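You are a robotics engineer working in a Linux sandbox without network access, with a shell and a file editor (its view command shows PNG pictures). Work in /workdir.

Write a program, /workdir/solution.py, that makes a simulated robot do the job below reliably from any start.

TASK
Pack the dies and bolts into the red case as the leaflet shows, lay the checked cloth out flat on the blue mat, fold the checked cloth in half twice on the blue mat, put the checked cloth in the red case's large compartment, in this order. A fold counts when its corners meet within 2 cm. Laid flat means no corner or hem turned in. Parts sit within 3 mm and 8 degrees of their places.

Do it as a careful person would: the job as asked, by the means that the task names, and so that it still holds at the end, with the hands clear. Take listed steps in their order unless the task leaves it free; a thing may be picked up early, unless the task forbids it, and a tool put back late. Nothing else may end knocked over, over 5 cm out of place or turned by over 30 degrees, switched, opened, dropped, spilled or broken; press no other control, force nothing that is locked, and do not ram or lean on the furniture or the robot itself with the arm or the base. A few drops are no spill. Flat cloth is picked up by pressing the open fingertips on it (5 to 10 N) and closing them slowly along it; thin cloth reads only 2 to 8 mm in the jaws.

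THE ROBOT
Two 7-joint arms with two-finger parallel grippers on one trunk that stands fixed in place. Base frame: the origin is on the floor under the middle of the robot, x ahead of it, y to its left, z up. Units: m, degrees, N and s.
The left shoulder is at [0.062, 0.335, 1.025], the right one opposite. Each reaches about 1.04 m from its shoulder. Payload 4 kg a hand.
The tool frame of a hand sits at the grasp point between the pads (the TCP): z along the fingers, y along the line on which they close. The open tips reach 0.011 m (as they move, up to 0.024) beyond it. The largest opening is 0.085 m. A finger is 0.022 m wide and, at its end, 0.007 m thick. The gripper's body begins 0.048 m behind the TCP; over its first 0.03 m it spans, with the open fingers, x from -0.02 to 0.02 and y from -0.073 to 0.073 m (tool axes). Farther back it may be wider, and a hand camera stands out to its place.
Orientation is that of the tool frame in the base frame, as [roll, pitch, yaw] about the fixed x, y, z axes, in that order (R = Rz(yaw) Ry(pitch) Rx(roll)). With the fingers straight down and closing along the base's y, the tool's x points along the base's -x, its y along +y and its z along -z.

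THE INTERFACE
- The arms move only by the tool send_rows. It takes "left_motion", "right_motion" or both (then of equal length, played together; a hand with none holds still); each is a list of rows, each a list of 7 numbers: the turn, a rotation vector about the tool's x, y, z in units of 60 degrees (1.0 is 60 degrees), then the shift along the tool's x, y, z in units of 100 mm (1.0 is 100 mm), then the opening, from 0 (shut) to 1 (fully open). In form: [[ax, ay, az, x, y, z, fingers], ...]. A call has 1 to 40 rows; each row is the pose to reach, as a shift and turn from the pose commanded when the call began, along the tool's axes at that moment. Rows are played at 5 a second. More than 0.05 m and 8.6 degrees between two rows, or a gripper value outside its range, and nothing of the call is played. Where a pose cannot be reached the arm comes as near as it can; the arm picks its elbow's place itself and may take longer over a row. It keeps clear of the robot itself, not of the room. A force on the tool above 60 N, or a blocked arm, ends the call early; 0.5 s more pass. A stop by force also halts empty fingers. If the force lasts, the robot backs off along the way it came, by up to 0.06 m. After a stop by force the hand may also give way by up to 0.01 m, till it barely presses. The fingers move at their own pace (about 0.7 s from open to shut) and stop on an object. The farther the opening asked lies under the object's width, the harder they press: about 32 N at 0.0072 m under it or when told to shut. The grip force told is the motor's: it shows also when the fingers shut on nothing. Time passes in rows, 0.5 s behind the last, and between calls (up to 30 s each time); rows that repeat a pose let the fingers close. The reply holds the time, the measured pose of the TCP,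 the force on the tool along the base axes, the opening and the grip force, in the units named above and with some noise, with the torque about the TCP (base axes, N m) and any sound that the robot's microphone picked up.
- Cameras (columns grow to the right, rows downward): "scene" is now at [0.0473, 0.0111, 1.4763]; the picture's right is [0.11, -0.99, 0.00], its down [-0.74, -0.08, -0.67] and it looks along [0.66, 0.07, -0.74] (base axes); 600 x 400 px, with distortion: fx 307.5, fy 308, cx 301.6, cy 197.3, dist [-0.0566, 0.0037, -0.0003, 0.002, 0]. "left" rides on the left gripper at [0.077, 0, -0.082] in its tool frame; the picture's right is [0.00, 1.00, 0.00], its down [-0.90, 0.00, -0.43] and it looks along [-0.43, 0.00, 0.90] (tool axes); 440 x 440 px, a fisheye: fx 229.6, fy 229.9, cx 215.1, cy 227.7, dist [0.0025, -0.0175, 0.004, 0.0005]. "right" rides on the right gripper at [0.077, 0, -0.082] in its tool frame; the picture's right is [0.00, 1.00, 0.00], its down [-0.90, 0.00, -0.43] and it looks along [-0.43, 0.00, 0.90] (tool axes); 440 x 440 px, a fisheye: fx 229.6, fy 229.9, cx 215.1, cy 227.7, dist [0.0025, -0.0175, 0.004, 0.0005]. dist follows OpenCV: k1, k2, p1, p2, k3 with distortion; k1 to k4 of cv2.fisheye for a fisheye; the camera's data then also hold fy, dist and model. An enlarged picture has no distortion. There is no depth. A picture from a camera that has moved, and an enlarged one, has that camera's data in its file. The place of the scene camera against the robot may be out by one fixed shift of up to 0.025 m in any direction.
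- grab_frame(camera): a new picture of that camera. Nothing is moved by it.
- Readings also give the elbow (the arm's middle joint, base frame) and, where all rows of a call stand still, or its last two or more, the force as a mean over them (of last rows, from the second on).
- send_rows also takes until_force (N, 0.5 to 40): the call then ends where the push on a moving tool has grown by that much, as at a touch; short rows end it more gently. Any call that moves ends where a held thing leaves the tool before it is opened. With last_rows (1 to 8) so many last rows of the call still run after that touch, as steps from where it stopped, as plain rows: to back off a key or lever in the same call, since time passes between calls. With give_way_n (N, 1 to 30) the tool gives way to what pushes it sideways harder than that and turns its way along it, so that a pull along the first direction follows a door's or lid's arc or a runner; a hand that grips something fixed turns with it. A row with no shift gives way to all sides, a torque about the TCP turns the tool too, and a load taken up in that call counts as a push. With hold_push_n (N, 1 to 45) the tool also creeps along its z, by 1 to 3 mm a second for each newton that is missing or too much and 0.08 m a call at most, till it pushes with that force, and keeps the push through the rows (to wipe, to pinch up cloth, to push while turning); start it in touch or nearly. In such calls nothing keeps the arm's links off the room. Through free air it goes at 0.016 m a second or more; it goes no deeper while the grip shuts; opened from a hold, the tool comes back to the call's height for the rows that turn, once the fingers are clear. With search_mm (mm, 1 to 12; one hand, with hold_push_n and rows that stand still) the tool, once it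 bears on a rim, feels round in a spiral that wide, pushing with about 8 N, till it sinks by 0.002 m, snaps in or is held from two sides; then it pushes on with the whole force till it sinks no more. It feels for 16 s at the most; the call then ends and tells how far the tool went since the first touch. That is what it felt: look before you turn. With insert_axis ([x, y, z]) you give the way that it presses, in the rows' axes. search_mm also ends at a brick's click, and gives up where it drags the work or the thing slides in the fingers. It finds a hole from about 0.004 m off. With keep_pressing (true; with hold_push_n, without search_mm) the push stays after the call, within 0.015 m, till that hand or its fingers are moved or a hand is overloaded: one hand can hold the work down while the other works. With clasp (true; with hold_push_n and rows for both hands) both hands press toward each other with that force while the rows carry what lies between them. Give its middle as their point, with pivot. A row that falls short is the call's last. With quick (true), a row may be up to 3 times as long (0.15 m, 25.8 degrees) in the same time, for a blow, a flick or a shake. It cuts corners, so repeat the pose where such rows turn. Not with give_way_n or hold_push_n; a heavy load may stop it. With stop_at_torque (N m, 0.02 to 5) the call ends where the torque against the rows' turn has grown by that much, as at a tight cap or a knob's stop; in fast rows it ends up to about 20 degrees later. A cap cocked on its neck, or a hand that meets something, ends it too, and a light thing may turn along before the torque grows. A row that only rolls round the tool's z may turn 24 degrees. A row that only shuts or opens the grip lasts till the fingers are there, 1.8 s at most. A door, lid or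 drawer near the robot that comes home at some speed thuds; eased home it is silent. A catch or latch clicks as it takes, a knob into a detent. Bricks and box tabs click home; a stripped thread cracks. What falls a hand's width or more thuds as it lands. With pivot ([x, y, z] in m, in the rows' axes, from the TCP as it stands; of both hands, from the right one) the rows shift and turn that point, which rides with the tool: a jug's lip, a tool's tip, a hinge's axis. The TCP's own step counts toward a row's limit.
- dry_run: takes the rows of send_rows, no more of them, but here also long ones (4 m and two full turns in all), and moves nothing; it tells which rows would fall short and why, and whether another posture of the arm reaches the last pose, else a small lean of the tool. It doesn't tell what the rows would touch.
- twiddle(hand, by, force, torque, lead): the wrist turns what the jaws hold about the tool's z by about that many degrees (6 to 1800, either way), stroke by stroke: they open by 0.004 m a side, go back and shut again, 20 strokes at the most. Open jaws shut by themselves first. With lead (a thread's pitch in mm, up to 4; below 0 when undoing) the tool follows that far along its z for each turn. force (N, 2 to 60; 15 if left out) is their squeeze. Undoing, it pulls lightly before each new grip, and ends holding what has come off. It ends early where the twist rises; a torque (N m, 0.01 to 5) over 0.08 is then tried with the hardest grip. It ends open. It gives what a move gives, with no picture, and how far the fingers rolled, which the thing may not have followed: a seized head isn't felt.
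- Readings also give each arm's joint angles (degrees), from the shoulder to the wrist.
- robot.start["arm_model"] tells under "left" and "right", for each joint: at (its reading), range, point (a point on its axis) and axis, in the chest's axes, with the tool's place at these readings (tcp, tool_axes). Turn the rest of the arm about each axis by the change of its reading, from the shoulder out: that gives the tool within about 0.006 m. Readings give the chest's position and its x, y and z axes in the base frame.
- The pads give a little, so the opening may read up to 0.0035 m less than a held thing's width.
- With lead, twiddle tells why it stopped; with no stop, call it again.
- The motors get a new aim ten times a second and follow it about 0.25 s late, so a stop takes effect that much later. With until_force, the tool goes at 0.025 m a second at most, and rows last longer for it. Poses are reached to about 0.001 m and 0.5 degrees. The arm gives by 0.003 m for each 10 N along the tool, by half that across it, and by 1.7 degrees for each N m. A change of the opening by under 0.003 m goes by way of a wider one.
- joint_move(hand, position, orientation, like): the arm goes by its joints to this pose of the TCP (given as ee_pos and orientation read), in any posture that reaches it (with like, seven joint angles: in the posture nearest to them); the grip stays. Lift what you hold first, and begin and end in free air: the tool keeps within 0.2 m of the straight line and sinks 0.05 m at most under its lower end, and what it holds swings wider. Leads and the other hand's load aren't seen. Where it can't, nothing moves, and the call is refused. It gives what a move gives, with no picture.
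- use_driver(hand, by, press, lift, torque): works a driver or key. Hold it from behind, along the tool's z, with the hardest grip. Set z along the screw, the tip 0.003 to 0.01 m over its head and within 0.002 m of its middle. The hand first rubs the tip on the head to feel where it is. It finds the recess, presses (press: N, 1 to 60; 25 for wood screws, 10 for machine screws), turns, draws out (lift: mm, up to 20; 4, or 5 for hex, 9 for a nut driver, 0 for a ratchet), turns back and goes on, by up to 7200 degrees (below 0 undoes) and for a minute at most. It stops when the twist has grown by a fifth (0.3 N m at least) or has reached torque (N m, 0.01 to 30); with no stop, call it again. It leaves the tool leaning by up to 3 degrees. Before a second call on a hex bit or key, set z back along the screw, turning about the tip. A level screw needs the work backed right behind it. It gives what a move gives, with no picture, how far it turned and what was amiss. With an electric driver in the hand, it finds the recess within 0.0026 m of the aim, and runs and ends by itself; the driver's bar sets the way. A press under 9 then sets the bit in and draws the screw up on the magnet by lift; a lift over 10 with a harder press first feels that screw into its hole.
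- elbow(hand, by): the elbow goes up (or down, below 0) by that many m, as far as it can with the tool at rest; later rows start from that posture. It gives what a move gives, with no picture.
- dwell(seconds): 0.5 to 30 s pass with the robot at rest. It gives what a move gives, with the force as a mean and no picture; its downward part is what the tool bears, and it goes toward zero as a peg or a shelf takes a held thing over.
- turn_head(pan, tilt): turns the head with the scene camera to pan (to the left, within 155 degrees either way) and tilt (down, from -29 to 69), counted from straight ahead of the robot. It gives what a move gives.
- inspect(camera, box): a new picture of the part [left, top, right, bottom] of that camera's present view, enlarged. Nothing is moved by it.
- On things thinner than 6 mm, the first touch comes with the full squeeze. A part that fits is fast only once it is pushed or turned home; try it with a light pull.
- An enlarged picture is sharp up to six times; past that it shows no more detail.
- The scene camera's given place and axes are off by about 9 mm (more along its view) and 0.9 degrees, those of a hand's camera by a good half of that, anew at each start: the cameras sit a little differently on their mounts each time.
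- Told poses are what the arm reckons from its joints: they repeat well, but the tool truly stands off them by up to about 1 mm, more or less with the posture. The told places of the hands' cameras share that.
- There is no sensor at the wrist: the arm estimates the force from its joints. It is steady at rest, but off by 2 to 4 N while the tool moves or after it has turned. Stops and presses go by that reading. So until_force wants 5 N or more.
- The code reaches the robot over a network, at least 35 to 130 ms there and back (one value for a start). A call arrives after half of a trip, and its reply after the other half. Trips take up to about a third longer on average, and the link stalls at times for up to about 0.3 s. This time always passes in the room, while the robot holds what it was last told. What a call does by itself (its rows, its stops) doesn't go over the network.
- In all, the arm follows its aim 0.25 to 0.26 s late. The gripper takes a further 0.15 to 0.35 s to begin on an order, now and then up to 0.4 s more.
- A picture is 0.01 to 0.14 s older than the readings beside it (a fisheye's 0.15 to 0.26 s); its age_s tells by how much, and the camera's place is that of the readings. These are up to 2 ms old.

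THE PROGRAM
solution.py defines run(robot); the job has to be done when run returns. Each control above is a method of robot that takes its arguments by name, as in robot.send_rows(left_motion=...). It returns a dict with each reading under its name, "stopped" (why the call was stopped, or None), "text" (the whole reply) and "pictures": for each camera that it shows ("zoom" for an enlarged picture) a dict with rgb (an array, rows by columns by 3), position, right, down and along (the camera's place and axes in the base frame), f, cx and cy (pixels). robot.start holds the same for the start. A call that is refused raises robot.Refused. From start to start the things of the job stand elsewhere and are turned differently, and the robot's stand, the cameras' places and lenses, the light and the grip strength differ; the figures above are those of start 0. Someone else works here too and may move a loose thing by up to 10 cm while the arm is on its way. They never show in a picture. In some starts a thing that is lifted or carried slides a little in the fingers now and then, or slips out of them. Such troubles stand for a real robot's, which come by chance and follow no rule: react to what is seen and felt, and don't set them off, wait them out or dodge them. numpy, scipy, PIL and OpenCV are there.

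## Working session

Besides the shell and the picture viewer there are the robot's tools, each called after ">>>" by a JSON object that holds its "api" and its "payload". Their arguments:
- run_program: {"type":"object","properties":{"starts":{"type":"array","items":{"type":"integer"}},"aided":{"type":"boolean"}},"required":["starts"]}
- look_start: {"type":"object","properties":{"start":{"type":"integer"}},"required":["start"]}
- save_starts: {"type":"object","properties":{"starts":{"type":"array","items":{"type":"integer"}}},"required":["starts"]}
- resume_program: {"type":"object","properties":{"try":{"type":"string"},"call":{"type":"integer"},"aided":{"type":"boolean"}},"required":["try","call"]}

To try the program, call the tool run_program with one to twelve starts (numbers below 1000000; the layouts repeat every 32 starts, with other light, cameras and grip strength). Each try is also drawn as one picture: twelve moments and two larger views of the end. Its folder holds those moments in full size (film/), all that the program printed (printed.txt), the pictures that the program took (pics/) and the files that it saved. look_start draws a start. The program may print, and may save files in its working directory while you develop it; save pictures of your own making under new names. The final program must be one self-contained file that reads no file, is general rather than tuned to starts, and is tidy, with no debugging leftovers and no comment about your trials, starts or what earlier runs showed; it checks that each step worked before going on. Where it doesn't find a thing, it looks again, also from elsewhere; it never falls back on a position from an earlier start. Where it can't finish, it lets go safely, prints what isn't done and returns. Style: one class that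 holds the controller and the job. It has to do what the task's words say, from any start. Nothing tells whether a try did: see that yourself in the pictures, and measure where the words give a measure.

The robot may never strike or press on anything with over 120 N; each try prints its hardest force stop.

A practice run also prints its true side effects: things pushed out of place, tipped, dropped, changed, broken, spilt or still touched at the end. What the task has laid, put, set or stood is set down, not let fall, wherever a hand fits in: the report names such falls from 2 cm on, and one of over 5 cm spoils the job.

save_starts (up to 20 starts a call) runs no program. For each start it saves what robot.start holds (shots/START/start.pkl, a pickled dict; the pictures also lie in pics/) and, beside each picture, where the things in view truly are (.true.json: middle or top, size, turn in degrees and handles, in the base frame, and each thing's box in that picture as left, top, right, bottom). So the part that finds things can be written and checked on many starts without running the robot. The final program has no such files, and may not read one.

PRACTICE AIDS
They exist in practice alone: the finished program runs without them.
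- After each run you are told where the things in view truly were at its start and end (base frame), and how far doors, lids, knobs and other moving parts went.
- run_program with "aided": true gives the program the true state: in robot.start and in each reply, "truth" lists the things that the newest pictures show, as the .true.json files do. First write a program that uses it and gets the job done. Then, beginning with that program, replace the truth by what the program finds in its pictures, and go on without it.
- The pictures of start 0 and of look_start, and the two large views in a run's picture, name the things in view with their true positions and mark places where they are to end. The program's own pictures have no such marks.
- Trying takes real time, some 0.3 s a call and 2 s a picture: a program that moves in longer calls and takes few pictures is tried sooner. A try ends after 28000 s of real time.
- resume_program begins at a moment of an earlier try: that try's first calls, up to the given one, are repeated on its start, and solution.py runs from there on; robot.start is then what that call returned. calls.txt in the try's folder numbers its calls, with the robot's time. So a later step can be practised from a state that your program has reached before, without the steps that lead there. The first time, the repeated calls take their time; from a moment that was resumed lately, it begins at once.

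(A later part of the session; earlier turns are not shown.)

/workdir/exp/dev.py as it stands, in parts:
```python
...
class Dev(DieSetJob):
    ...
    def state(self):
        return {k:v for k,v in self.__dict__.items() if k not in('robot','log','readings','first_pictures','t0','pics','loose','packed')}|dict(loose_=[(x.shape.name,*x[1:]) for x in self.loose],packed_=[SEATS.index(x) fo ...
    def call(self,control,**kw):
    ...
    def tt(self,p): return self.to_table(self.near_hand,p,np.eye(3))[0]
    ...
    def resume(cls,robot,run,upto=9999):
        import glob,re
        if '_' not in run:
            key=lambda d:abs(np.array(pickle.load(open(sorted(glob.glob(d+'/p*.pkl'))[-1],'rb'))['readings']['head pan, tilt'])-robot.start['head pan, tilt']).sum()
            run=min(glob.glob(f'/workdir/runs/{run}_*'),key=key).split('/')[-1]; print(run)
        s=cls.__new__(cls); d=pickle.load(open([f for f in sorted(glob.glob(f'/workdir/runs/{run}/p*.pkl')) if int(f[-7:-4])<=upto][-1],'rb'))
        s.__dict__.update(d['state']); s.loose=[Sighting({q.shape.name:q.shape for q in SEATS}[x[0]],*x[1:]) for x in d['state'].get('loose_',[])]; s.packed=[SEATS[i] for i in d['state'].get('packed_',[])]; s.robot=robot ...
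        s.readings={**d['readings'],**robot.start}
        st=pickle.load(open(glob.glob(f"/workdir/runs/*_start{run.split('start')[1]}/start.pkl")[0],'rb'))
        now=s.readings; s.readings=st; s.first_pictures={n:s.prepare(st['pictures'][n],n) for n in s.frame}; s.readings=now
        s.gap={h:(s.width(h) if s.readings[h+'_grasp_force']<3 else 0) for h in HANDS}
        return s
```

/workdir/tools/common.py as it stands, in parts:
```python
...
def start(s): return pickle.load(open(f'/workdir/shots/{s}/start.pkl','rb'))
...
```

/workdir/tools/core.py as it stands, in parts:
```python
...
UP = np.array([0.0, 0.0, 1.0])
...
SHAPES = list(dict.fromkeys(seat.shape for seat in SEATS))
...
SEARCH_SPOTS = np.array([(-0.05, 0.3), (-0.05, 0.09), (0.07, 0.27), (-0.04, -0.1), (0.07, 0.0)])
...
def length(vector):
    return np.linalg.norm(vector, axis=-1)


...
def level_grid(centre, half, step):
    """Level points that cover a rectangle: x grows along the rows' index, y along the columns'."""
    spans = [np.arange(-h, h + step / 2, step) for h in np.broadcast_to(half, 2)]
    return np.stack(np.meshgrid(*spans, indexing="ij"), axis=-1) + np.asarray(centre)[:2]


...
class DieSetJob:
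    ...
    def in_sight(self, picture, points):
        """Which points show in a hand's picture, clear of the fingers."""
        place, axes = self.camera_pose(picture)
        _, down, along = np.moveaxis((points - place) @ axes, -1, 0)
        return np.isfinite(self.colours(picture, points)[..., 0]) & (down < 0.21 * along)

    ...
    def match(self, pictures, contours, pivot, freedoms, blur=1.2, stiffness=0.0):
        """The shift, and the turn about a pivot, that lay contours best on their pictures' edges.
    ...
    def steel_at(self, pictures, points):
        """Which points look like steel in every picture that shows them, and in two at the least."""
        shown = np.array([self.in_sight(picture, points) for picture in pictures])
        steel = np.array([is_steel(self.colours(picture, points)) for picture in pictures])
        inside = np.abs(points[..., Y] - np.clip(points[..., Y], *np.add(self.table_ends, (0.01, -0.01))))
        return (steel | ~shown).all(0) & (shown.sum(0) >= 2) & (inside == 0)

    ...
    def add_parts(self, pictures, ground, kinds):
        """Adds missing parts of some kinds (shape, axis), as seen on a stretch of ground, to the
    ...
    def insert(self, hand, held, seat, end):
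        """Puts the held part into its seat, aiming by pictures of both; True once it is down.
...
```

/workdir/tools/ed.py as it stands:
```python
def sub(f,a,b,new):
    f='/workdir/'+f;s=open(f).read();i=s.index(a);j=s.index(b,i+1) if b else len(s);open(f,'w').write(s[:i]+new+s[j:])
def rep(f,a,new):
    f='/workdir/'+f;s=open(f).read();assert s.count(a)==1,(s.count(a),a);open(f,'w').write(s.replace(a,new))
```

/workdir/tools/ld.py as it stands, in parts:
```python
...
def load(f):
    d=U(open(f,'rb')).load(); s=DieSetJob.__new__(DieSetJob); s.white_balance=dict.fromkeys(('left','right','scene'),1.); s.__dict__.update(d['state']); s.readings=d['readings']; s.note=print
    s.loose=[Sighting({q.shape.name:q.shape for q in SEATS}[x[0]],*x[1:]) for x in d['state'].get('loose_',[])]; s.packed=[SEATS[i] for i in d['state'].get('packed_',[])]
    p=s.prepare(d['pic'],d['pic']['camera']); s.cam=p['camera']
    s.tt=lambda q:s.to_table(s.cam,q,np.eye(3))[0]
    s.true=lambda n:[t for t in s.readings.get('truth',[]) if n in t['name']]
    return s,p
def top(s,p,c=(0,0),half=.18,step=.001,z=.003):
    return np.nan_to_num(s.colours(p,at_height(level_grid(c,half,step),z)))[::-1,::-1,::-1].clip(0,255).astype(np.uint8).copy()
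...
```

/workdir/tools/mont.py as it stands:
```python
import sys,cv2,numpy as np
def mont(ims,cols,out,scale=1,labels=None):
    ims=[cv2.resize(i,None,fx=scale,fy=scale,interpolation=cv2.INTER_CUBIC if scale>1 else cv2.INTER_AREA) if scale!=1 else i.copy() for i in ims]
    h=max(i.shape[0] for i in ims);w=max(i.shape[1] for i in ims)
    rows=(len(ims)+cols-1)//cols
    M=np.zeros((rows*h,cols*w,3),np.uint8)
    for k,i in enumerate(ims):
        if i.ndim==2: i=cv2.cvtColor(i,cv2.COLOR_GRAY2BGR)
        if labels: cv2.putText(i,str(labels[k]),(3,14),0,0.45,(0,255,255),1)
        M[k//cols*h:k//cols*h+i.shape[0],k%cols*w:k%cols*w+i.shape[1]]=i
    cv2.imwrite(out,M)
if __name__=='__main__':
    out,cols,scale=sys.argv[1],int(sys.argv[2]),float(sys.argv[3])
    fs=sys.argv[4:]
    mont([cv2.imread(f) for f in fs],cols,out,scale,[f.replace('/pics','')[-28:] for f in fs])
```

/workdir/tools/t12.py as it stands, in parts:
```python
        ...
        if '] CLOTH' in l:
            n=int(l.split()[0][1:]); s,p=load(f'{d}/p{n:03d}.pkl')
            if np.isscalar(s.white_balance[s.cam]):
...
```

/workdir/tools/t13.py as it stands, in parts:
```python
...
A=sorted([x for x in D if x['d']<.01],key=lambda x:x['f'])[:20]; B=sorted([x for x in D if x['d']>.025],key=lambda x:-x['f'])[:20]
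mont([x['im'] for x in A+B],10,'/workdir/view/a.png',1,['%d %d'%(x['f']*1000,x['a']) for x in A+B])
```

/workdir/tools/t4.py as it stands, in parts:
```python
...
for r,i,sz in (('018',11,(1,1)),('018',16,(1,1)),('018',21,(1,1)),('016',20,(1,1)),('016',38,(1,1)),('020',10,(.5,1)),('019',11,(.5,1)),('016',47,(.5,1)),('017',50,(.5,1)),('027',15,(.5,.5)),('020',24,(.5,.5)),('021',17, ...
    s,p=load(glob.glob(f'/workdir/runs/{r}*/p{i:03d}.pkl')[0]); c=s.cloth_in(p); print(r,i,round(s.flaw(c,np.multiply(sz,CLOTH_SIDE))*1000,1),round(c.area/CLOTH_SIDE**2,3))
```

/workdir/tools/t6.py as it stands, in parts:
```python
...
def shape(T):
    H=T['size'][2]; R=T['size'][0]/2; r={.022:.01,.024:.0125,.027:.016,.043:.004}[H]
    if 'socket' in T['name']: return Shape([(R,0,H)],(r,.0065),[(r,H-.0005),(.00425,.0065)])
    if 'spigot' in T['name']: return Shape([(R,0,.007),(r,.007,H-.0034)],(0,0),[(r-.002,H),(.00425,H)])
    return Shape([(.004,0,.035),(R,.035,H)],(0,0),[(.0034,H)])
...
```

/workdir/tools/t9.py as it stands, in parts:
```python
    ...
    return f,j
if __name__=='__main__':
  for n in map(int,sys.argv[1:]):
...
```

>>> {"api": "run_program", "payload": {"starts": [32,33,35,36,37,39,42,46,48,50,56,62], "aided": true}}

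```text
start 32: the program ran to its end; ended at 568 s after 236 calls; force stops 0; side effects: none; picture: runs/030_start32/film.png
truly, at the start (base frame, m): small socket die middle [0.655, 0.152, 0.753], turned -171.0 degrees; small spigot die middle [0.769, 0.407, 0.751], turned -178.0 degrees; medium socket die middle [0.614, 0.371, 0.752], turned 76.0 degrees; medium spigot die middle [0.58, 0.109, 0.754], turned -173.0 degrees; large socket die middle [0.651, 0.44, 0.753], turned 52.0 degrees; large spigot die middle [0.711, 0.267, 0.753], turned -32.0 degrees; die bolt middle [0.615, 0.31, 0.761], turned -170.0 degrees; die bolt middle [0.56, 0.465, 0.761], turned -113.0 degrees; checked cloth middle [0.848, 0.345, 0.755], its own corners [[0.811, 0.43, 0.741], [0.884, 0.404, 0.746], [0.824, 0.227, 0.743], [0.753, 0.369, 0.742]], 31% lying open; blue mat top [0.697, 0.06, 0.742], turned -90.0 degrees; red case's large compartment top [0.629, -0.245, 0.744], turned -90.0 degrees; red die case middle [0.692, -0.245, 0.752], turned -90.0 degrees
truly, at the end (base frame, m): small socket die middle [0.812, -0.184, 0.755], turned -139.0 degrees; small spigot die middle [0.753, -0.184, 0.755], turned 50.0 degrees; medium socket die middle [0.812, -0.236, 0.756], turned 46.0 degrees; medium spigot die middle [0.753, -0.236, 0.756], turned 155.0 degrees; large socket die middle [0.811, -0.298, 0.757], turned -123.0 degrees; large spigot die middle [0.753, -0.297, 0.757], turned -116.0 degrees; die bolt middle [0.613, 0.293, 0.745], turned 178.0 degrees; die bolt middle [0.782, -0.21, 0.765], turned 124.0 degrees; checked cloth middle [0.848, 0.345, 0.755], its own corners [[0.811, 0.43, 0.741], [0.884, 0.404, 0.746], [0.824, 0.227, 0.743],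 [0.753, 0.369, 0.742]], 31% lying open; blue mat top [0.697, 0.06, 0.742], turned -90.0 degrees; red case's large compartment top [0.629, -0.245, 0.744], turned -90.0 degrees; red die case middle [0.692, -0.245, 0.752], turned -90.0 degrees
EXC

start 33: the program ran to its end; ended at 1054 s after 416 calls; force stops 0; side effects: dc cloth is still touched; picture: runs/030_start33/film.png
truly, at the start (base frame, m): small socket die middle [0.167, 0.716, 0.751], turned -154.0 degrees; small spigot die middle [0.481, 0.532, 0.753], turned 2.0 degrees; medium socket die middle [0.358, 0.434, 0.754], turned 153.0 degrees; medium spigot die middle [0.104, 0.66, 0.752], turned 18.0 degrees; large socket die middle [0.258, 0.802, 0.753], turned 177.0 degrees; large spigot die middle [0.2, 0.635, 0.753], turned -6.0 degrees; die bolt middle [0.233, 0.566, 0.761], turned 160.0 degrees; die bolt middle [0.391, 0.56, 0.763], turned -30.0 degrees; checked cloth middle [0.351, 0.816, 0.755], its own corners [[0.284, 0.869, 0.746], [0.345, 0.889, 0.745], [0.389, 0.704, 0.741], [0.278, 0.795, 0.768]], 28% lying open; blue mat top [0.486, 0.5, 0.742], turned -45.0 degrees; red case's large compartment top [0.653, 0.236, 0.744], turned -45.0 degrees
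truly, at the end (base frame, m): small socket die middle [0.739, 0.41, 0.755], turned 65.0 degrees; small spigot die middle [0.697, 0.368, 0.755], turned -38.0 degrees; medium socket die middle [0.776, 0.373, 0.756], turned 93.0 degrees; medium spigot die middle [0.734, 0.331, 0.756], turned 176.0 degrees; large socket die middle [0.82, 0.329, 0.757], turned 21.0 degrees; large spigot die middle [0.777, 0.288, 0.757], turned -150.0 degrees; die bolt middle [0.737, 0.371, 0.765], turned -173.0 degrees; die bolt middle [0.777, 0.331, 0.765], turned -34.0 degrees; checked cloth middle [0.406, 0.584, 0.959], its own corners [[0.348, 0.487, 0.848], [0.48, 0.656, 0.868], [0.504, 0.607, 1.032], [0.352, 0.491, 1.013]], 18% lying open; blue mat top [0.486, 0.5, 0.742], turned -45.0 degrees; red case's large compartment top [0.653, 0.236, 0.744], turned -45.0 degrees; leaflet middle [0.698, 0.783, 0.873], turned -26.0 degrees
EXC

start 35: the program ran to its end; ended at 228 s after 121 calls; force stops 0; side effects: none; picture: runs/030_start35/film.png
truly, at the start (base frame, m): small socket die middle [0.595, -0.172, 0.751], turned 19.0 degrees; small spigot die middle [0.677, -0.402, 0.753], turned -65.0 degrees; medium socket die middle [0.712, -0.081, 0.752], turned -159.0 degrees; medium spigot die middle [0.572, -0.36, 0.754], turned 55.0 degrees; large socket die middle [0.49, -0.336, 0.755], turned -139.0 degrees; large spigot die middle [0.645, -0.203, 0.753], turned -49.0 degrees; die bolt middle [0.696, -0.169, 0.761], turned 50.0 degrees; die bolt middle [0.654, -0.267, 0.761], turned 162.0 degrees; checked cloth middle [0.81, -0.406, 0.758], its own corners [[0.845, -0.317, 0.749], [0.862, -0.386, 0.743], [0.704, -0.448, 0.743], [0.797, -0.326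, 0.741]], 30% lying open; blue mat top [0.535, -0.45, 0.742], turned -135.0 degrees; red case's large compartment top [0.272, -0.618, 0.744], turned -135.0 degrees; red die case middle [0.316, -0.663, 0.752], turned -135.0 degrees; leaflet middle [0.753, -0.76, 0.873], turned -125.0 degrees
truly, at the end (base frame, m): small socket die middle [0.445, -0.704, 0.755], turned -56.0 degrees; small spigot die middle [0.403, -0.662, 0.755], turned -132.0 degrees; medium spigot die middle [0.528, -0.288, 0.754], turned 46.0 degrees; large socket die middle [0.364, -0.785, 0.757], turned -102.0 degrees; large spigot die middle [0.645, -0.203, 0.753], turned -49.0 degrees; die bolt middle [0.696, -0.169, 0.761], turned 50.0 degrees; die bolt middle [0.654, -0.267, 0.761], turned 162.0 degrees; checked cloth middle [0.81, -0.406, 0.758], its own corners [[0.845, -0.317, 0.749], [0.862, -0.386, 0.743], [0.704, -0.448, 0.743], [0.797, -0.326, 0.741]], 30% lying open; blue mat top [0.535, -0.45, 0.742], turned -135.0 degrees; red case's large compartment top [0.272, -0.618, 0.744], turned -135.0 degrees; red die case middle [0.316, -0.663, 0.752], turned -135.0 degrees
EXC

start 36: the program ran to its end; ended at 573 s after 242 calls; force stops 0; side effects: none; picture: runs/030_start36/film.png
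truly, at the start (base frame, m): small socket die middle [0.692, 0.46, 0.751], turned -163.0 degrees; small spigot die middle [0.568, 0.158, 0.753], turned 110.0 degrees; medium socket die middle [0.516, 0.31, 0.752], turned 93.0 degrees; medium spigot die middle [0.736, 0.265, 0.752], turned -91.0 degrees; large socket die middle [0.615, 0.418, 0.753], turned -166.0 degrees; large spigot die middle [0.609, 0.29, 0.753], turned 169.0 degrees; die bolt middle [0.552, 0.371, 0.761], turned 34.0 degrees; die bolt middle [0.74, 0.352, 0.761], turned -72.0 degrees; checked cloth middle [0.851, 0.351, 0.758], its own corners [[0.829, 0.436, 0.744], [0.881, 0.409, 0.743], [0.794, 0.253, 0.741], [0.768, 0.373, 0.741]], 27% lying open; blue mat top [0.697, 0.06, 0.742], turned -90.0 degrees; red case's large compartment top [0.629, -0.245, 0.744], turned -90.0 degrees; red die case middle [0.692, -0.245, 0.752], turned -90.0 degrees
truly, at the end (base frame, m): small socket die middle [0.812, -0.184, 0.755], turned -153.0 degrees; small spigot die middle [0.753, -0.184, 0.755], turned 63.0 degrees; medium socket die middle [0.811, -0.235, 0.756], turned -1.0 degrees; medium spigot die middle [0.752, -0.236, 0.756], turned -108.0 degrees; large socket die middle [0.811, -0.297, 0.757], turned 126.0 degrees; large spigot die middle [0.752, -0.297, 0.757], turned 125.0 degrees; die bolt middle [0.8, -0.272, 0.771], turned -100.0 degrees; die bolt middle [0.775, -0.29, 0.758], turned -147.0 degrees; checked cloth middle [0.851, 0.351, 0.758], its own corners [[0.829, 0.436, 0.744], [0.881, 0.409, 0.743], [0.794, 0.253, 0.741], [0.768, 0.373, 0.741]], 27% lying open; blue mat top [0.697, 0.06, 0.742], turned -90.0 degrees; red case's large compartment top [0.629, -0.245, 0.744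], turned -90.0 degrees; red die case middle [0.692, -0.245, 0.752], turned -90.0 degrees
EXC

start 37: the program ran to its end; ended at 461 s after 218 calls; force stops 0; side effects: none; picture: runs/030_start37/film.png
truly, at the start (base frame, m): small socket die middle [0.592, -0.2, 0.751], turned 176.0 degrees; small spigot die middle [0.518, -0.204, 0.751], turned 150.0 degrees; medium socket die middle [0.492, -0.404, 0.754], turned -176.0 degrees; medium spigot die middle [0.487, -0.273, 0.754], turned 97.0 degrees; large socket die middle [0.663, -0.156, 0.753], turned 10.0 degrees; large spigot die middle [0.786, -0.28, 0.753], turned -60.0 degrees; die bolt middle [0.615, -0.281, 0.761], turned 22.0 degrees; die bolt middle [0.686, -0.209, 0.761], turned -25.0 degrees; checked cloth middle [0.815, -0.399, 0.759], its own corners [[0.868, -0.315, 0.744], [0.87, -0.389, 0.744], [0.72, -0.411, 0.741], [0.76, -0.322, 0.741]], 28% lying open; blue mat top [0.5, -0.486, 0.742], turned -135.0 degrees; red case's large compartment top [0.236, -0.653, 0.744], turned -135.0 degrees; red die case middle [0.281, -0.698, 0.752], turned -135.0 degrees
truly, at the end (base frame, m): small socket die middle [0.408, -0.738, 0.755], turned 159.0 degrees; small spigot die middle [0.367, -0.697, 0.755], turned 114.0 degrees; medium socket die middle [0.372, -0.775, 0.756], turned 170.0 degrees; medium spigot die middle [0.329, -0.734, 0.756], turned 140.0 degrees; large socket die middle [0.327, -0.819, 0.757], turned -21.0 degrees; large spigot die middle [0.285, -0.777, 0.757], turned -157.0 degrees; die bolt middle [0.591, -0.279, 0.745], turned 120.0 degrees; die bolt middle [0.33, -0.774, 0.765], turned -126.0 degrees; checked cloth middle [0.454, -0.558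, 0.746], its own corners [[0.496, -0.39, 0.743], [0.606, -0.624, 0.743], [0.513, -0.612, 0.743], [0.294, -0.516, 0.745]], 69% lying open; blue mat top [0.5, -0.486, 0.742], turned -135.0 degrees; red case's large compartment top [0.235, -0.653, 0.744], turned -135.0 degrees; red die case middle [0.279, -0.697, 0.752], turned -135.0 degrees; leaflet middle [0.756, -0.761, 0.873], turned -123.0 degrees
Stopped because an arm is held up (row 1: the arm would meet the other arm; short by 0.027 m).  Not done: spreading, folding and stowing the cloth.

start 39: the program ran to its end; ended at 126 s after 60 calls; force stops 0; side effects: none; picture: runs/030_start39/film.png
truly, at the start (base frame, m): small socket die middle [0.731, 0.3, 0.751], turned -147.0 degrees; small spigot die middle [0.557, 0.25, 0.752], turned -169.0 degrees; medium socket die middle [0.696, 0.134, 0.754], turned -175.0 degrees; medium spigot die middle [0.696, 0.229, 0.754], turned 180.0 degrees; large socket die middle [0.619, 0.326, 0.753], turned -88.0 degrees; large spigot die middle [0.686, 0.441, 0.753], turned -125.0 degrees; die bolt middle [0.581, 0.453, 0.761], turned -49.0 degrees; die bolt middle [0.508, 0.212, 0.761], turned -26.0 degrees; checked cloth middle [0.849, 0.273, 0.757], its own corners [[0.819, 0.361, 0.743], [0.884, 0.325, 0.744], [0.816, 0.166, 0.743], [0.758, 0.283, 0.746]], 29% lying open; blue mat top [0.697, 0.06, 0.742], turned -90.0 degrees; red case's large compartment top [0.629, -0.245, 0.744], turned -90.0 degrees; red die case middle [0.692, -0.245, 0.752], turned -90.0 degrees
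truly, at the end (base frame, m): small socket die middle [0.812, -0.183, 0.755], turned 120.0 degrees; small spigot die middle [0.557, 0.25, 0.752], turned -169.0 degrees; medium socket die middle [0.623, 0.192, 0.754], turned -163.0 degrees; medium spigot die middle [0.696, 0.229, 0.754], turned 180.0 degrees; large socket die middle [0.619, 0.326, 0.753], turned -88.0 degrees; large spigot die middle [0.686, 0.441, 0.753], turned -125.0 degrees; die bolt middle [0.581, 0.453, 0.761], turned -49.0 degrees; die bolt middle [0.508, 0.212, 0.761], turned -26.0 degrees; checked cloth middle [0.849, 0.273, 0.757], its own corners [[0.819, 0.361, 0.743], [0.884, 0.325, 0.744], [0.816, 0.166, 0.743], [0.758, 0.283, 0.746]], 29% lying open; blue mat top [0.697, 0.06, 0.742], turned -90.0 degrees; red case's large compartment top [0.629, -0.245, 0.744], turned -90.0 degrees
EXC

start 42: the program ran to its end; ended at 563 s after 255 calls; force stops 0; side effects: dc small spigot is still touched; picture: runs/030_start42/film.png
truly, at the start (base frame, m): small socket die middle [0.77, 0.423, 0.751], turned -173.0 degrees; small spigot die middle [0.54, 0.462, 0.751], turned 65.0 degrees; medium socket die middle [0.685, 0.281, 0.752], turned -1.0 degrees; medium spigot die middle [0.612, 0.355, 0.752], turned -17.0 degrees; large socket die middle [0.522, 0.4, 0.753], turned -17.0 degrees; large spigot die middle [0.663, 0.187, 0.755], turned 99.0 degrees; die bolt middle [0.595, 0.262, 0.761], turned -132.0 degrees; die bolt middle [0.691, 0.435, 0.761], turned -51.0 degrees; checked cloth middle [0.805, 0.379, 0.755], its own corners [[0.787, 0.463, 0.743], [0.849, 0.436, 0.744], [0.772, 0.26, 0.741], [0.702, 0.401, 0.744]], 30% lying open; blue mat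 top [0.697, 0.06, 0.742], turned -90.0 degrees; red case's large compartment top [0.629, -0.245, 0.744], turned -90.0 degrees; red die case middle [0.692, -0.245, 0.752], turned -90.0 degrees
truly, at the end (base frame, m): small socket die middle [0.812, -0.178, 0.755], turned -93.0 degrees; small spigot die middle [0.687, -0.212, 0.784], turned -55.0 degrees; medium socket die middle [0.813, -0.23, 0.756], turned -20.0 degrees; medium spigot die middle [0.612, 0.355, 0.752], turned -17.0 degrees; large socket die middle [0.813, -0.293, 0.757], turned 138.0 degrees; large spigot die middle [0.64, 0.163, 0.755], turned 64.0 degrees; die bolt middle [0.595, 0.262, 0.761], turned -132.0 degrees; checked cloth middle [0.697, -0.05, 0.755], its own corners [[0.757, -0.026, 0.744], [0.663, -0.055, 0.743], [0.706, -0.105, 0.764], [0.627, -0.002, 0.761]], 30% lying open; blue mat top [0.697, 0.06, 0.742], turned -90.0 degrees; red case's large compartment top [0.63, -0.241, 0.744], turned -90.0 degrees; red die case middle [0.693, -0.241, 0.752], turned -90.0 degrees; leaflet middle [1.072, -0.04, 0.873], turned -73.0 degrees
EXC

start 46: the program ran to its end; ended at 259 s after 134 calls; force stops 0; side effects: none; picture: runs/030_start46/film.png
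truly, at the start (base frame, m): small socket die middle [0.721, 0.234, 0.753], turned -137.0 degrees; small spigot die middle [0.597, 0.376, 0.751], turned 114.0 degrees; medium socket die middle [0.657, 0.446, 0.752], turned -139.0 degrees; medium spigot die middle [0.771, 0.403, 0.752], turned -63.0 degrees; large socket die middle [0.668, 0.078, 0.755], turned -157.0 degrees; large spigot die middle [0.624, 0.294, 0.753], turned 33.0 degrees; die bolt middle [0.668, 0.135, 0.763], turned -122.0 degrees; die bolt middle [0.523, 0.292, 0.761], turned -179.0 degrees; checked cloth middle [0.835, 0.364, 0.755], its own corners [[0.8, 0.456, 0.744], [0.867, 0.428, 0.745], [0.812, 0.236, 0.743], [0.796, 0.405, 0.741]], 22% lying open; blue mat top [0.697, 0.06, 0.742], turned -90.0 degrees; red case's large compartment top [0.629, -0.245, 0.744], turned -90.0 degrees; red die case middle [0.692, -0.245, 0.752], turned -90.0 degrees
truly, at the end (base frame, m): small socket die middle [0.812, -0.184, 0.755], turned -105.0 degrees; small spigot die middle [0.753, -0.184, 0.755], turned 115.0 degrees; medium socket die middle [0.812, -0.235, 0.756], turned 176.0 degrees; medium spigot die middle [0.771, 0.403, 0.752], turned -63.0 degrees; large socket die middle [0.812, -0.298, 0.757], turned 170.0 degrees; large spigot die middle [0.624, 0.294, 0.753], turned 33.0 degrees; die bolt middle [0.668, 0.135, 0.763], turned -122.0 degrees; die bolt middle [0.523, 0.292, 0.761], turned -179.0 degrees; checked cloth middle [0.835, 0.364, 0.755], its own corners [[0.8, 0.456, 0.744], [0.867, 0.428, 0.745], [0.812, 0.236, 0.743], [0.796, 0.405, 0.741]], 22% lying open; blue mat top [0.697, 0.06, 0.742], turned -90.0 degrees; red case's large compartment top [0.629, -0.245,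 0.744], turned -90.0 degrees; red die case middle [0.692, -0.246, 0.752], turned -90.0 degrees
EXC

start 48: the program ran to its end; ended at 561 s after 279 calls; force stops 0; side effects: dc bolt1 is still touched; picture: runs/030_start48/film.png
truly, at the start (base frame, m): small socket die middle [0.557, 0.199, 0.753], turned -48.0 degrees; small spigot die middle [0.703, 0.174, 0.753], turned -117.0 degrees; medium socket die middle [0.72, 0.44, 0.752], turned 180.0 degrees; medium spigot die middle [0.659, 0.263, 0.752], turned 118.0 degrees; large socket die middle [0.555, 0.328, 0.753], turned -102.0 degrees; large spigot die middle [0.63, 0.431, 0.753], turned 102.0 degrees; die bolt middle [0.61, 0.308, 0.761], turned 154.0 degrees; die bolt middle [0.747, 0.266, 0.746], turned -31.0 degrees; checked cloth middle [0.828, 0.323, 0.758], its own corners [[0.821, 0.414, 0.741], [0.879, 0.381, 0.742], [0.772, 0.229, 0.743], [0.722, 0.326, 0.741]], 30% lying open; blue mat top [0.697, 0.06, 0.742], turned -90.0 degrees; red case's large compartment top [0.629, -0.245, 0.744], turned -90.0 degrees
truly, at the end (base frame, m): small socket die middle [0.812, -0.184, 0.755], turned -126.0 degrees; small spigot die middle [0.753, -0.184, 0.755], turned -128.0 degrees; medium socket die middle [0.812, -0.236, 0.756], turned 39.0 degrees; medium spigot die middle [0.753, -0.235, 0.756], turned 67.0 degrees; large socket die middle [0.811, -0.298, 0.757], turned 170.0 degrees; large spigot die middle [0.753, -0.297, 0.757], turned 45.0 degrees; die bolt middle [0.784, -0.265, 0.765], turned 110.0 degrees; die bolt middle [0.62, 0.002, 0.774], turned -122.0 degrees; checked cloth middle [0.828, 0.323, 0.757], its own corners [[0.821, 0.415, 0.741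], [0.879, 0.381, 0.742], [0.772, 0.229, 0.743], [0.72, 0.322, 0.741]], 30% lying open; blue mat top [0.697, 0.06, 0.742], turned -90.0 degrees; red case's large compartment top [0.629, -0.245, 0.744], turned -90.0 degrees; red die case middle [0.692, -0.245, 0.752], turned -90.0 degrees; leaflet middle [1.066, 0.115, 0.873], turned -78.0 degrees
EXC

start 50: the program ran to its end; ended at 749 s after 356 calls; force stops 0; side effects: none; picture: runs/030_start50/film.png
truly, at the start (base frame, m): small socket die middle [0.76, 0.406, 0.751], turned 179.0 degrees; small spigot die middle [0.739, 0.215, 0.753], turned 76.0 degrees; medium socket die middle [0.724, 0.281, 0.752], turned 1.0 degrees; medium spigot die middle [0.519, 0.275, 0.752], turned -100.0 degrees; large socket die middle [0.553, 0.435, 0.753], turned 13.0 degrees; large spigot die middle [0.575, 0.113, 0.755], turned -175.0 degrees; die bolt middle [0.654, 0.207, 0.763], turned -161.0 degrees; die bolt middle [0.695, 0.445, 0.761], turned -9.0 degrees; checked cloth middle [0.839, 0.365, 0.757], its own corners [[0.802, 0.459, 0.75], [0.872, 0.425, 0.744], [0.803, 0.25, 0.741], [0.766, 0.377, 0.741]], 22% lying open; blue mat top [0.697, 0.06, 0.742], turned -90.0 degrees; red case's large compartment top [0.629, -0.245, 0.744], turned -90.0 degrees
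truly, at the end (base frame, m): small socket die middle [0.813, -0.188, 0.755], turned -103.0 degrees; small spigot die middle [0.755, -0.187, 0.755], turned -24.0 degrees; medium socket die middle [0.814, -0.239, 0.756], turned -37.0 degrees; medium spigot die middle [0.754, -0.239, 0.756], turned -150.0 degrees; large socket die middle [0.814, -0.301, 0.757], turned -132.0 degrees; large spigot die middle [0.754, -0.302, 0.757], turned 147.0 degrees; die bolt middle [0.785, -0.267, 0.765], turned 162.0 degrees; die bolt middle [0.786, -0.212, 0.765], turned -146.0 degrees; checked cloth middle [0.628, -0.26, 0.749], its own corners [[0.568, -0.19, 0.75], [0.569, -0.19, 0.745], [0.572, -0.212, 0.75], [0.576, -0.194, 0.755]], 25% lying open; blue mat top [0.697, 0.06, 0.742], turned -90.0 degrees; red case's large compartment top [0.631, -0.248, 0.744], turned -90.0 degrees; red die case middle [0.694, -0.249, 0.752], turned -90.0 degrees
The parts are packed, and the cloth lies folded in the case.

start 56: the program ran to its end; ended at 1003 s after 390 calls; force stops 0; side effects: dc cloth is still touched; picture: runs/030_start56/film.png
truly, at the start (base frame, m): small socket die middle [0.588, 0.481, 0.751], turned 87.0 degrees; small spigot die middle [0.728, 0.531, 0.751], turned 86.0 degrees; medium socket die middle [0.775, 0.285, 0.754], turned 89.0 degrees; medium spigot die middle [0.731, 0.398, 0.752], turned -48.0 degrees; large socket die middle [0.665, 0.207, 0.755], turned 115.0 degrees; large spigot die middle [0.599, 0.422, 0.753], turned 150.0 degrees; die bolt middle [0.646, 0.512, 0.761], turned -145.0 degrees; die bolt middle [0.558, 0.532, 0.761], turned -76.0 degrees; checked cloth middle [0.852, 0.429, 0.757], its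 own corners [[0.823, 0.515, 0.747], [0.883, 0.501, 0.745], [0.844, 0.301, 0.743], [0.748, 0.437, 0.745]], 31% lying open; blue mat top [0.697, 0.16, 0.742], turned -90.0 degrees; red case's large compartment top [0.629, -0.145, 0.744], turned -90.0 degrees; red die case middle [0.692, -0.145, 0.752], turned -90.0 degrees
truly, at the end (base frame, m): small socket die middle [0.814, -0.083, 0.755], turned 43.0 degrees; small spigot die middle [0.754, -0.083, 0.755], turned -1.0 degrees; medium socket die middle [0.812, -0.135, 0.756], turned 47.0 degrees; medium spigot die middle [0.753, -0.135, 0.756], turned -99.0 degrees; large socket die middle [0.813, -0.196, 0.757], turned 85.0 degrees; large spigot die middle [0.753, -0.197, 0.757], turned 77.0 degrees; die bolt middle [0.784, -0.164, 0.765], turned -180.0 degrees; die bolt middle [0.785, -0.107, 0.765], turned 113.0 degrees; checked cloth middle [0.669, 0.141, 0.749], its own corners [[0.795, 0.195, 0.743], [0.694, 0.25, 0.755], [0.568, 0.13, 0.752], [0.63, 0.144, 0.744]], 46% lying open; blue mat top [0.697, 0.16, 0.742], turned -90.0 degrees; red case's large compartment top [0.63, -0.144, 0.744], turned -90.0 degrees; red die case middle [0.693, -0.144, 0.752], turned -90.0 degrees; leaflet middle [1.048, 0.065, 0.873], turned -88.0 degrees
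EXC

start 62: the program ran to its end; ended at 324 s after 127 calls; force stops 0; side effects: none; picture: runs/030_start62/film.png
truly, at the start (base frame, m): small socket die middle [0.704, 0.459, 0.751], turned -117.0 degrees; small spigot die middle [0.741, 0.282, 0.751], turned 76.0 degrees; medium socket die middle [0.762, 0.196, 0.754], turned 164.0 degrees; medium spigot die middle [0.541, 0.307, 0.752], turned -42.0 degrees; large socket die middle [0.548, 0.436, 0.753], turned 26.0 degrees; large spigot die middle [0.586, 0.37, 0.753], turned 7.0 degrees; die bolt middle [0.669, 0.353, 0.765], turned 69.0 degrees; die bolt middle [0.668, 0.185, 0.763], turned 135.0 degrees; checked cloth middle [0.839, 0.272, 0.758], its own corners [[0.821, 0.362, 0.748], [0.869, 0.321, 0.741], [0.783, 0.168, 0.743], [0.77, 0.333, 0.741]], 32% lying open; blue mat top [0.697, 0.06, 0.742], turned -90.0 degrees; red case's large compartment top [0.629, -0.245, 0.744], turned -90.0 degrees; red die case middle [0.692, -0.245, 0.752], turned -90.0 degrees
truly, at the end (base frame, m): small socket die middle [0.811, -0.183, 0.755], turned 12.0 degrees; small spigot die middle [0.741, 0.282, 0.751], turned 76.0 degrees; medium socket die middle [0.762, 0.196, 0.754], turned 164.0 degrees; medium spigot die middle [0.541, 0.307, 0.752], turned -42.0 degrees; large socket die middle [0.548, 0.436, 0.753], turned 26.0 degrees; large spigot die middle [0.586, 0.37, 0.753], turned 7.0 degrees; die bolt middle [0.669, 0.353, 0.765], turned 69.0 degrees; die bolt middle [0.668, 0.185, 0.763], turned 135.0 degrees; checked cloth middle [0.839, 0.272, 0.758], its own corners [[0.821, 0.362, 0.748], [0.869, 0.321, 0.741], [0.783, 0.168, 0.743], [0.77, 0.333, 0.741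]], 32% lying open; blue mat top [0.697, 0.06, 0.742], turned -90.0 degrees; red case's large compartment top [0.629, -0.245, 0.744], turned -90.0 degrees; red die case middle [0.692, -0.245, 0.752], turned -90.0 degrees
Stopped because the medium socket die is out of reach.  Not done: packing the dies and bolts; spreading, folding and stowing the cloth.
```

```bash
cd /workdir; for d in runs/030*; do echo $d $(grep -E "^[A-Za-z]*Error|^cv2" $d/log.txt | cut -c1-150) $(grep -E '^  File' $d/log.txt | tail -3 | sed -E 's/.* in //' | tr '\n' ' ') $(grep -c "left the tool" $d/log.txt) $(grep "^\[" $d/log.txt | tail -1 | cut -d']' -f1); grep TROUBLE $d/log.txt | cut -c1-110 | head -3; done
```

```text
runs/030_start32 TimeoutError: cap look_twice enlarge call 0 [237 568s 1098r
[211 494s 970r] TROUBLE the bolt is not to be found
runs/030_start33 TimeoutError: cap go move call 0 [417 1054s 3008r
[321 751s 1967r] TROUBLE an arm is held up (row 1: the arm would meet the other arm; short by 0.02 m)
[380 941s 2574r] TROUBLE row 1 steps farther than a row can; nothing moved
runs/030_start35 look_twice enlarge call 1 [121 228s 398r
[69 140s 231r] TROUBLE row 1 steps farther than a row can; nothing moved
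runs/030_start36 TimeoutError: cap look_twice enlarge call 0 [243 573s 1061r
[221 509s 952r] TROUBLE the bolt is not to be found
runs/030_start37 1 [218 461s 1286r
[192 445s 1242r] TROUBLE an arm is held up (row 21: the arm would meet the other arm; short by 0.013 m)
[203 455s 1272r] TROUBLE an arm is held up (row 1: the arm would meet the other arm; short by 0.028 m)
[209 458s 1278r] TROUBLE an arm is held up (row 1: the arm would meet the other arm; short by 0.028 m)
runs/030_start39 look_twice enlarge call 0 [60 126s 206r
runs/030_start42 TimeoutError: cap close_up enlarge call 8 [256 563s 2565r
[34 77s 173r] TROUBLE the small socket die is out of reach
[232 518s 2500r] TROUBLE row 1 steps farther than a row can; nothing moved
runs/030_start46 look_twice enlarge call 1 [134 259s 437r
[55 116s 190r] TROUBLE row 1 steps farther than a row can; nothing moved
runs/030_start48 TimeoutError: cap go move call 2 [280 561s 1084r
[38 89s 154r] TROUBLE row 1 steps farther than a row can; nothing moved
runs/030_start50 0 [356 749s 2085r
[125 222s 388r] TROUBLE row 1 steps farther than a row can; nothing moved
runs/030_start56 TimeoutError: cap let_go move call 1 [391 1003s 3005r
runs/030_start62 0 [127 324s 548r
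[65 141s 242r] TROUBLE the medium socket die is out of reach
[85 194s 321r] TROUBLE the medium socket die is out of reach
[105 247s 422r] TROUBLE the medium socket die is out of reach
```

```bash
cd /workdir && tail -4 runs/030_start39/log.txt | cut -c1-250; for s in 35 48 50; do grep -B3 "steps farther" runs/030_start$s/log.txt | head -4 | sed -E 's/ +/ /g; s/\b0\././g; s/ e\[.*j\[[^]]*\]//'| cut -c1-220; done; grep -B2 "steps farther" runs/030_start33/log.txt | sed -E 's/ +/ /g; s/\b0\././g'| cut -c1-420
```

```text
    pickle.dump(dict(pic=p,state=self.state(),readings={k:v for k,v in self.readings.items() if k!='pictures'}),open(f'p{self.n:03d}.pkl','wb'))
    ~~~~~~~~~~~^^^^^^^^^^^^^^^^^^^^^^^^^^^^^^^^^^^^^^^^^^^^^^^^^^^^^^^^^^^^^^^^^^^^^^^^^^^^^^^^^^^^^^^^^^^^^^^^^^^^^^^^^^^^^^^^^^^^^^^^^^^^^^^^^
_pickle.PicklingError: Can't pickle <class '<run_path>.Sighting'>: import of module '<run_path>' failed

[66 137s 225r] send_rows {'right_motion': 2} r[-.1143 .0481 .034 14.871 24.1 .1 . ] F[-1.2, -1.5, .4] w0.0413 g39.2 
[67 138s 227r] send_rows {'right_motion': 3} r[-.1142 .0485 .0664 14.871 24.1 .1 . ] F[.0, -2.6, -1.1] w0.0413 g39.1 
[68 140s 230r] send_rows {'right_motion': 16} r[-.066 -.1262 .0652 16.871 23.8 .1 . ] F[1.2, -2.7, .5] w0.0 g31.5 stopped in row 9 (right hand): the held thing left the tool; the commanded pose is now the measured one {'
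[69 140s 231r] TROUBLE row 1 steps farther than a row can; nothing moved
[35 85s 148r] send_rows {'right_motion': 2} r[-.1421 .1365 .0351 46.859 30.3 -.2 . ] F[-1.0, -.3, -.3] w0.0297 g38.0 
[36 86s 150r] send_rows {'right_motion': 3} r[-.1425 .1358 .0674 46.759 30.3 -.1 . ] F[.5, -.1, -1.2] w0.0297 g38.0 
[37 89s 153r] send_rows {'right_motion': 17} r[-.0649 -.096 .0678 60.559 30.1 -.6 . ] F[.7, -4.8, .2] w0.0 g30.3 stopped in row 11 (right hand): the held thing left the tool; the commanded pose is now the measured one {'
[38 89s 154r] TROUBLE row 1 steps farther than a row can; nothing moved
[122 220s 382r] SEAT [-.0041 -.3045 . .0575] .66
[123 221s 384r] send_rows {'right_motion': 7} r[-.002 -.2002 .0684 53.7605 35.9 -.3 . ] F[-.4, -.5, -1.4] w0.0197 g41.1 {'right hand out of reach, approached as far as the arm can': 'row 1 (row 1: joint 7 at its end (1 i
[124 222s 388r] send_rows {'right_motion': 40, 'until_force': 6} r[ .001 -.2049 .0676 53.1605 35.8 -.3 . ] F[.1, 1.3, .7] w0.0197 g40.7 {'right hand out of reach, approached as far as the arm can': 'row 5 (row 5: joint 7
[125 222s 388r] TROUBLE row 1 steps farther than a row can; nothing moved
[378 935s 2552r] SPAN .16955714449287668 [.002, .0027]
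[379 941s 2574r] send_rows {'left_motion': 21, 'right_motion': 21} l[ .068 .1097 .0372 -89.1459 -12. .4 . ] F[1.5, -3.0, 1.7] w0.002 g22.3 e[-.09 .24 .54] j[-53, 54, -41, 93, 52, 60, 34] r[ -.1129 .1063 .0452 -88.9237 5. 40.6 . ] F[.7, -2.7, 2.4] w0.0027 g23.7 e[-.57 -.03 .38] j[84, 76, 16, 34, 18, 41, -137] {'right hand out of reach, approached as far as the arm can': 'row 20 (row 20: the arm would meet the other ar
[380 941s 2574r] TROUBLE row 1 steps farther than a row can; nothing moved
```

```bash
cd /workdir && cat > tools/ps.py <<'EOF'
# compact parts log: ps.py RUNPREFIX ; uneventful moves are shown as one letter
import sys,re,glob
N=r'-?\d*\.?\d+(?:e-?\d+)?'
for d in sorted(glob.glob(f'/workdir/runs/{sys.argv[1]}*'),key=lambda d:int(d.split('start')[1])):
    o=[];cur=[];odd=False;last=''
    def flush():
        global cur,odd
        if cur: o.append(' '.join(cur)+';' if odd else cur[0].split(':')[1][:2])
        cur=[];odd=False
    for l in open(d+'/log.txt'):
        m=re.match(r'\[(\d+) (\d+)s \d+r\] (\S*)(.*)',l)
        if not m: continue
        n,t,k,r=m.groups(); v=[float(x) for x in re.findall(N,r)]
        if k=='CLOTH': break
        last=t
        if k=='MOVE':
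            flush(); w=r.split(); nm='bo' if w[0]=='bolt' else w[0][0]+w[1][1].upper()
            cur=[f"#{n}:{nm}{'L' if 'left' in r else 'R'}p{v[5]:.0f}>{v[12]:.0f}c{v[0]:.0f}"+('' if 'True' in r else '~mat')]; odd='True' not in r
        elif k=='CLOSE':
            s=v[6:]; cur.append('C%.0f'%(100*s[0])+('/%.0f'%(100*max(s)) if len(s)>1 else '')); odd|=max(s)>s[0]+.03 or s[0]<.4
        elif k=='HOLD': cur.append('H%.0f(%.0f,%.0f,%.0fd)'%(100*v[6],v[0]*1000,v[2]*1000,v[4])); odd|=v[6]<.35 or abs(v[4])>4
        elif k=='SEAT': cur.append('S%.0f'%(100*v[4])); odd|=v[4]<.35
        elif k=='LOWER': cur.append('L%.0f'%(1000*v[2])); odd|=v[2]>.004
        elif k=='FELT': cur.append('F%.1f,%.1f,%.0f'%tuple(1000*x for x in v)); odd=True
        elif k=='SEATED':
            if cur: cur.append('Z%.0f,%.0f'%(100*v[3],1000*v[2])); odd|=v[3]<.4
        elif k=='CASE':
            if cur: odd=True
            flush(); o.append('CASE%.0f'%(100*v[4]))
        elif k=='SURVEY': flush(); o.append('sv%d'%r.count(';'))
        elif k=='TROUBLE': odd=True; flush(); o.append('<<'+r.strip()[:28]+'>>')
        elif 'left the tool' in r: cur.append(f'SLIP#{n}'); odd=True
        elif 'out of reach' in r: cur.append(f'OOR#{n}'); odd=True
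        elif 'stopped' in r and 'as much as was asked' not in r: cur.append(f'STOP#{n}'); odd=True
        elif "'until_force': 12" in r and 'stopped' in r: cur.append(f'BUMP#{n}'); odd=True
    flush(); print(d.split('start')[1]+':',*o,f'[{last}s]')
EOF
python3 tools/ps.py 030
```

```text
32: CASE66 sv7 sO mO #62:lOLp36>36c68~mat C54 L0; lO #88:sPLp24>24c67~mat C50 L-0; sP mP lP #146:boRp60>60c42 C64 H55(0,2,-0d) S34 L17 F-1.5,-3.1,-3 H62(5,16,17d) S51 L-3 Z17,1; CASE48 sv0 sv0 sv0 sv0 sv0 sv0 sv0 sv0 <<the bolt is not to be found>> CASE49 sv0 sv0 [568s]
33: CASE68 sv8 sO mO lO sP #99:mPLp30>30c35 C60 H61(-1,1,-1d) S50 L-1 Z52,8; CASE62 sv4 sP lP #160:boLp24>24c3 C61 H50(-3,4,-0d) S50 L-5 Z37,-4; #176:boLp24>24c8 C58 H45(-1,2,0d) S51 L-3 Z38,-4; [394s]
35: CASE72 sv8 sO mO #61:lORp24>24c6 C71 SLIP#68; <<row 1 steps farther than a r>> CASE69 sv6 lO sP #117:mPRp24>24c6 C4/5; [228s]
36: CASE70 sv8 #30:sOLp42>42c77~mat C67 L-0; sO mO lO sP mP lP #137:boRp60>60c41 C59 H45(-3,3,0d) S31 L14 STOP#156 F-2.7,-2.6,-9 Z17,2; CASE54 #165:boRp42>42c28 C64 H57(-2,6,3d) S44 L12 F1.1,0.5,-3 Z37,6; CASE54 sv0 sv0 sv0 sv0 sv0 sv0 sv0 sv0 <<the bolt is not to be found>> CASE53 sv0 sv0 [573s]
37: CASE66 sv7 sO mO lO sP mP lP #132:boRp24>24c4 C55 H43(-3,4,-1d) S49 L12 F-2.3,1.4,-20 Z43,1; [332s]
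39: CASE71 sv8 #30:sOLp24>24c50~mat C62 L-0; sO #56:mORp24>24c0 C3/5; [126s]
42: CASE71 sv7 sv8 <<the small socket die is out >> CASE69 sv7 sv8 #54:sOLp24>24c162~mat C59 L1; #64:sORp24>24c21 C38/39 SLIP#70 H49(-3,-2,3d) S58 L9 F0.6,3.3,-0 SLIP#81 H45(-0,0,-0d) S48 L9 F-0.2,1.0,-1 SLIP#91 H53(-1,-0,-5d) S42 SLIP#97 L8 F-0.5,0.6,-2 L-2; CASE70 #111:sORp24>24c13 C34/43 H27(-0,-0,2d) S61 L9 F-0.2,0.2,-1 H22(0,-1,9d) SLIP#130 S39 L10 F1.7,0.0,-1 H25(0,1,6d) SLIP#140 S53 OOR#143 OOR#144 L23 SLIP#146 L3; CASE66 #156:sORp30>30c21 C35/57 H59(-1,1,-1d) S60 L0 Z72,0; #172:mOLp24>24c56~mat C70 L1; mO #198:lOLp24>24c62~mat C72 L1; lO #224:sPLp42>42c80~mat C69 SLIP#231; <<row 1 steps farther than a r>> CASE65 sv5 sP [563s]
46: CASE65 sv8 #30:sORp36>36c18 C67 H59(0,0,-0d) S63 L8 STOP#44 F-1.2,1.6,-7 Z66,-1; #47:mOLp36>36c68~mat C66 SLIP#54; <<row 1 steps farther than a r>> CASE60 sv7 #71:mOLp-12>-12c113~mat C39/39 L-0; #81:mORp24>24c7 C72 H71(-0,1,-0d) S59 L8 STOP#95 F-1.1,2.8,-7 Z66,-1; lO sP #130:mPLp24>24c50~mat C38/38; [259s]
48: CASE70 sv6 #30:sORp30>30c12 C68 SLIP#37; <<row 1 steps farther than a r>> CASE68 sv6 sO #70:mOLp30>30c62~mat C72 L0; mO #96:lORp30>30c17 C68 SLIP#102; CASE63 sv5 lO sP mP #163:lPLp24>24c53~mat C57 L0; lP bo sv0 sv1 #213:boLp24>24c367~mat C48/48 L-1; #223:boLp24>24c211~mat C47/47 L0; #233:boLp18>18c211~mat C47/47 L0; #243:boLp18>18c211~mat C48 L-0; #253:boLp24>24c216~mat C46/46 L0; #263:boRp24>24c220~mat C49 L0; #273:boRp18>18c231~mat C50; [561s]
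50: CASE68 sv8 #29:sOLp6>6c71~mat C62 L0; sO #55:mOLp24>24c50~mat C65 L-0; mO #81:lORp54>54c48 C71 H67(-0,2,2d) S52 L7 STOP#98 F0.3,-0.5,-6 Z73,-0; #101:sPRp36>36c17 C60 OOR#114 H65(-0,0,-1d) OOR#121 S66 OOR#123 OOR#124; <<row 1 steps farther than a r>> CASE64 sv4 sv5 sP #167:mPLp12>12c64~mat C55 L0; mP lP bo #225:boLp36>36c67~mat C62 L-0; #235:boRp24>24c6 C59 H45(-2,3,-0d) S46 L-3 Z37,-2; [455s]
56: CASE70 sv8 #29:sOLp24>24c56~mat C65 L0; sO mO #71:lORp24>24c0 C67 H63(-0,-0,-0d) S49 L6 F0.3,0.7,-4 Z61,-1; #89:sPLp24>24c53~mat C56 L0; sP #115:mPLp24>24c52~mat C57 L-0; mP lP #157:boLp24>24c54~mat C54 L0; bo #183:boLp24>24c62~mat C55 L0; bo [429s]
62: CASE64 sv7 #31:sOLp42>42c79~mat C63; sv7 sO sv7 <<the medium socket die is out>> CASE67 sv6 sv7 <<the medium socket die is out>> CASE65 sv6 sv7 <<the medium socket die is out>> CASE67 sv6 sv7 <<the medium socket die is out>> [324s]
```

```bash
cd /workdir && python3 - <<'EOF'
import sys; sys.path.insert(0,'tools')
from ed import *
rep('exp/dev.py',"'loose','packed')}|dict(","'loose','packed')}|dict(mirages=[],")
EOF
cd tools; cat > t14.py <<'EOF'
from ld import *
import time
SH={q.name:q for q in SHAPES}
def first_survey(d):
    L=open(d+'/log.txt').read().splitlines(); i=[k for k,l in enumerate(L) if '] SURVEY' in l][0]
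    ns=[int(l.split()[0][1:]) for l in L[:i] if ' inspect ' in l][-4:]
    SP=[load(f'{d}/p{n:03d}.pkl') for n in ns]; s=SP[-1][0]; s.mirages=[]; s.packed=[]; s.loose=[]
    T=[(SH[t['name'].replace('die bolt','bolt')],s.tt(t['centre']),t['tilt']) for t in pickle.load(open(d+'/start.pkl','rb'))['truth'] if 'die' in t['name'] and 'case' not in t['name']]
    return s,[p for _,p in SP],T
if __name__=='__main__':
  ims=[];lab=[]
  for d in sorted(sum((glob.glob(f'/workdir/runs/{r}*') for r in sys.argv[1:]),[])):
    s,P,T=first_survey(d); half=np.array([.17,.15]); t0=time.time()
    g=np.unique(np.vstack([level_grid(q,half,.002).reshape(-1,2) for q in SEARCH_SPOTS[:2]]).round(3),axis=0)
    s.add_parts(P,g,[(q,UP) for q in SHAPES]); o=[]
    for sh,c,tilt in T:
        m=[x for x in s.loose if length(x.base[:2]-c[:2])<.008]
        o.append(('%.0f'%(100*m[0].support)+('' if m[0].shape==sh else '!'+m[0].shape.name)) if m else f'MISS({sh.name},{c[:2].round(2)},{tilt})')
        if not m or m[0].shape!=sh:
            V=[p for p in P if s.in_sight(p,c)][:2]; ims.append(np.hstack([top(s,p,c[:2],.03,.0005,c[2]) for p in V])); lab.append(d[-2:]+' '+sh.name+str(s.steel_at(P,c+UP*(sh.height/2-.003))))
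    for x in s.loose:
        if min(length(x.base[:2]-c[:2]) for _,c,_ in T)>=.008:
            o.append(f'FALSE({x.shape.name},{x.base[:2].round(2)},{x.support:.2f})'); V=[p for p in P if s.in_sight(p,x.base)][:2]; ims.append(np.hstack([top(s,p,x.base[:2],.03,.0005,.02) for p in V])); lab.append(d[-2:]+' FALSE '+x.shape.name)
    print(d[-2:],*o,'%.0fs'%(time.time()-t0))
  if ims: mont(ims,5,'/workdir/view/a.png',1,lab)
EOF
python3 t14.py 030
```

```text
32 56 57 71 57 62 58 54 56 5s
33 57 56 66 58 70 62 51 60 5s
35 61 53 66 62 67 60 49 47 6s
36 67 58 64 60 73 63 60 56 5s
37 61 49 64 48 69 59 48 51 10s
39 67 52 71 54 73 59 47 50 8s
42 MISS(small socket die,[0.07 0.36],0) 61 70 62 73 61 53 58 5s
46 59 57 69 52 74 60 61 49 5s
48 69 MISS(small spigot die,[0.01 0.11],0) 70 59 61 58 53 MISS(bolt,[0.05 0.21],83) 6s
50 64 57 70 59 72 60 61 55 5s
56 67 58 65 56 75 60 59 57 5s
62 61 51 MISS(medium socket die,[0.06 0.14],0) 55 70 59 40 53 5s
```

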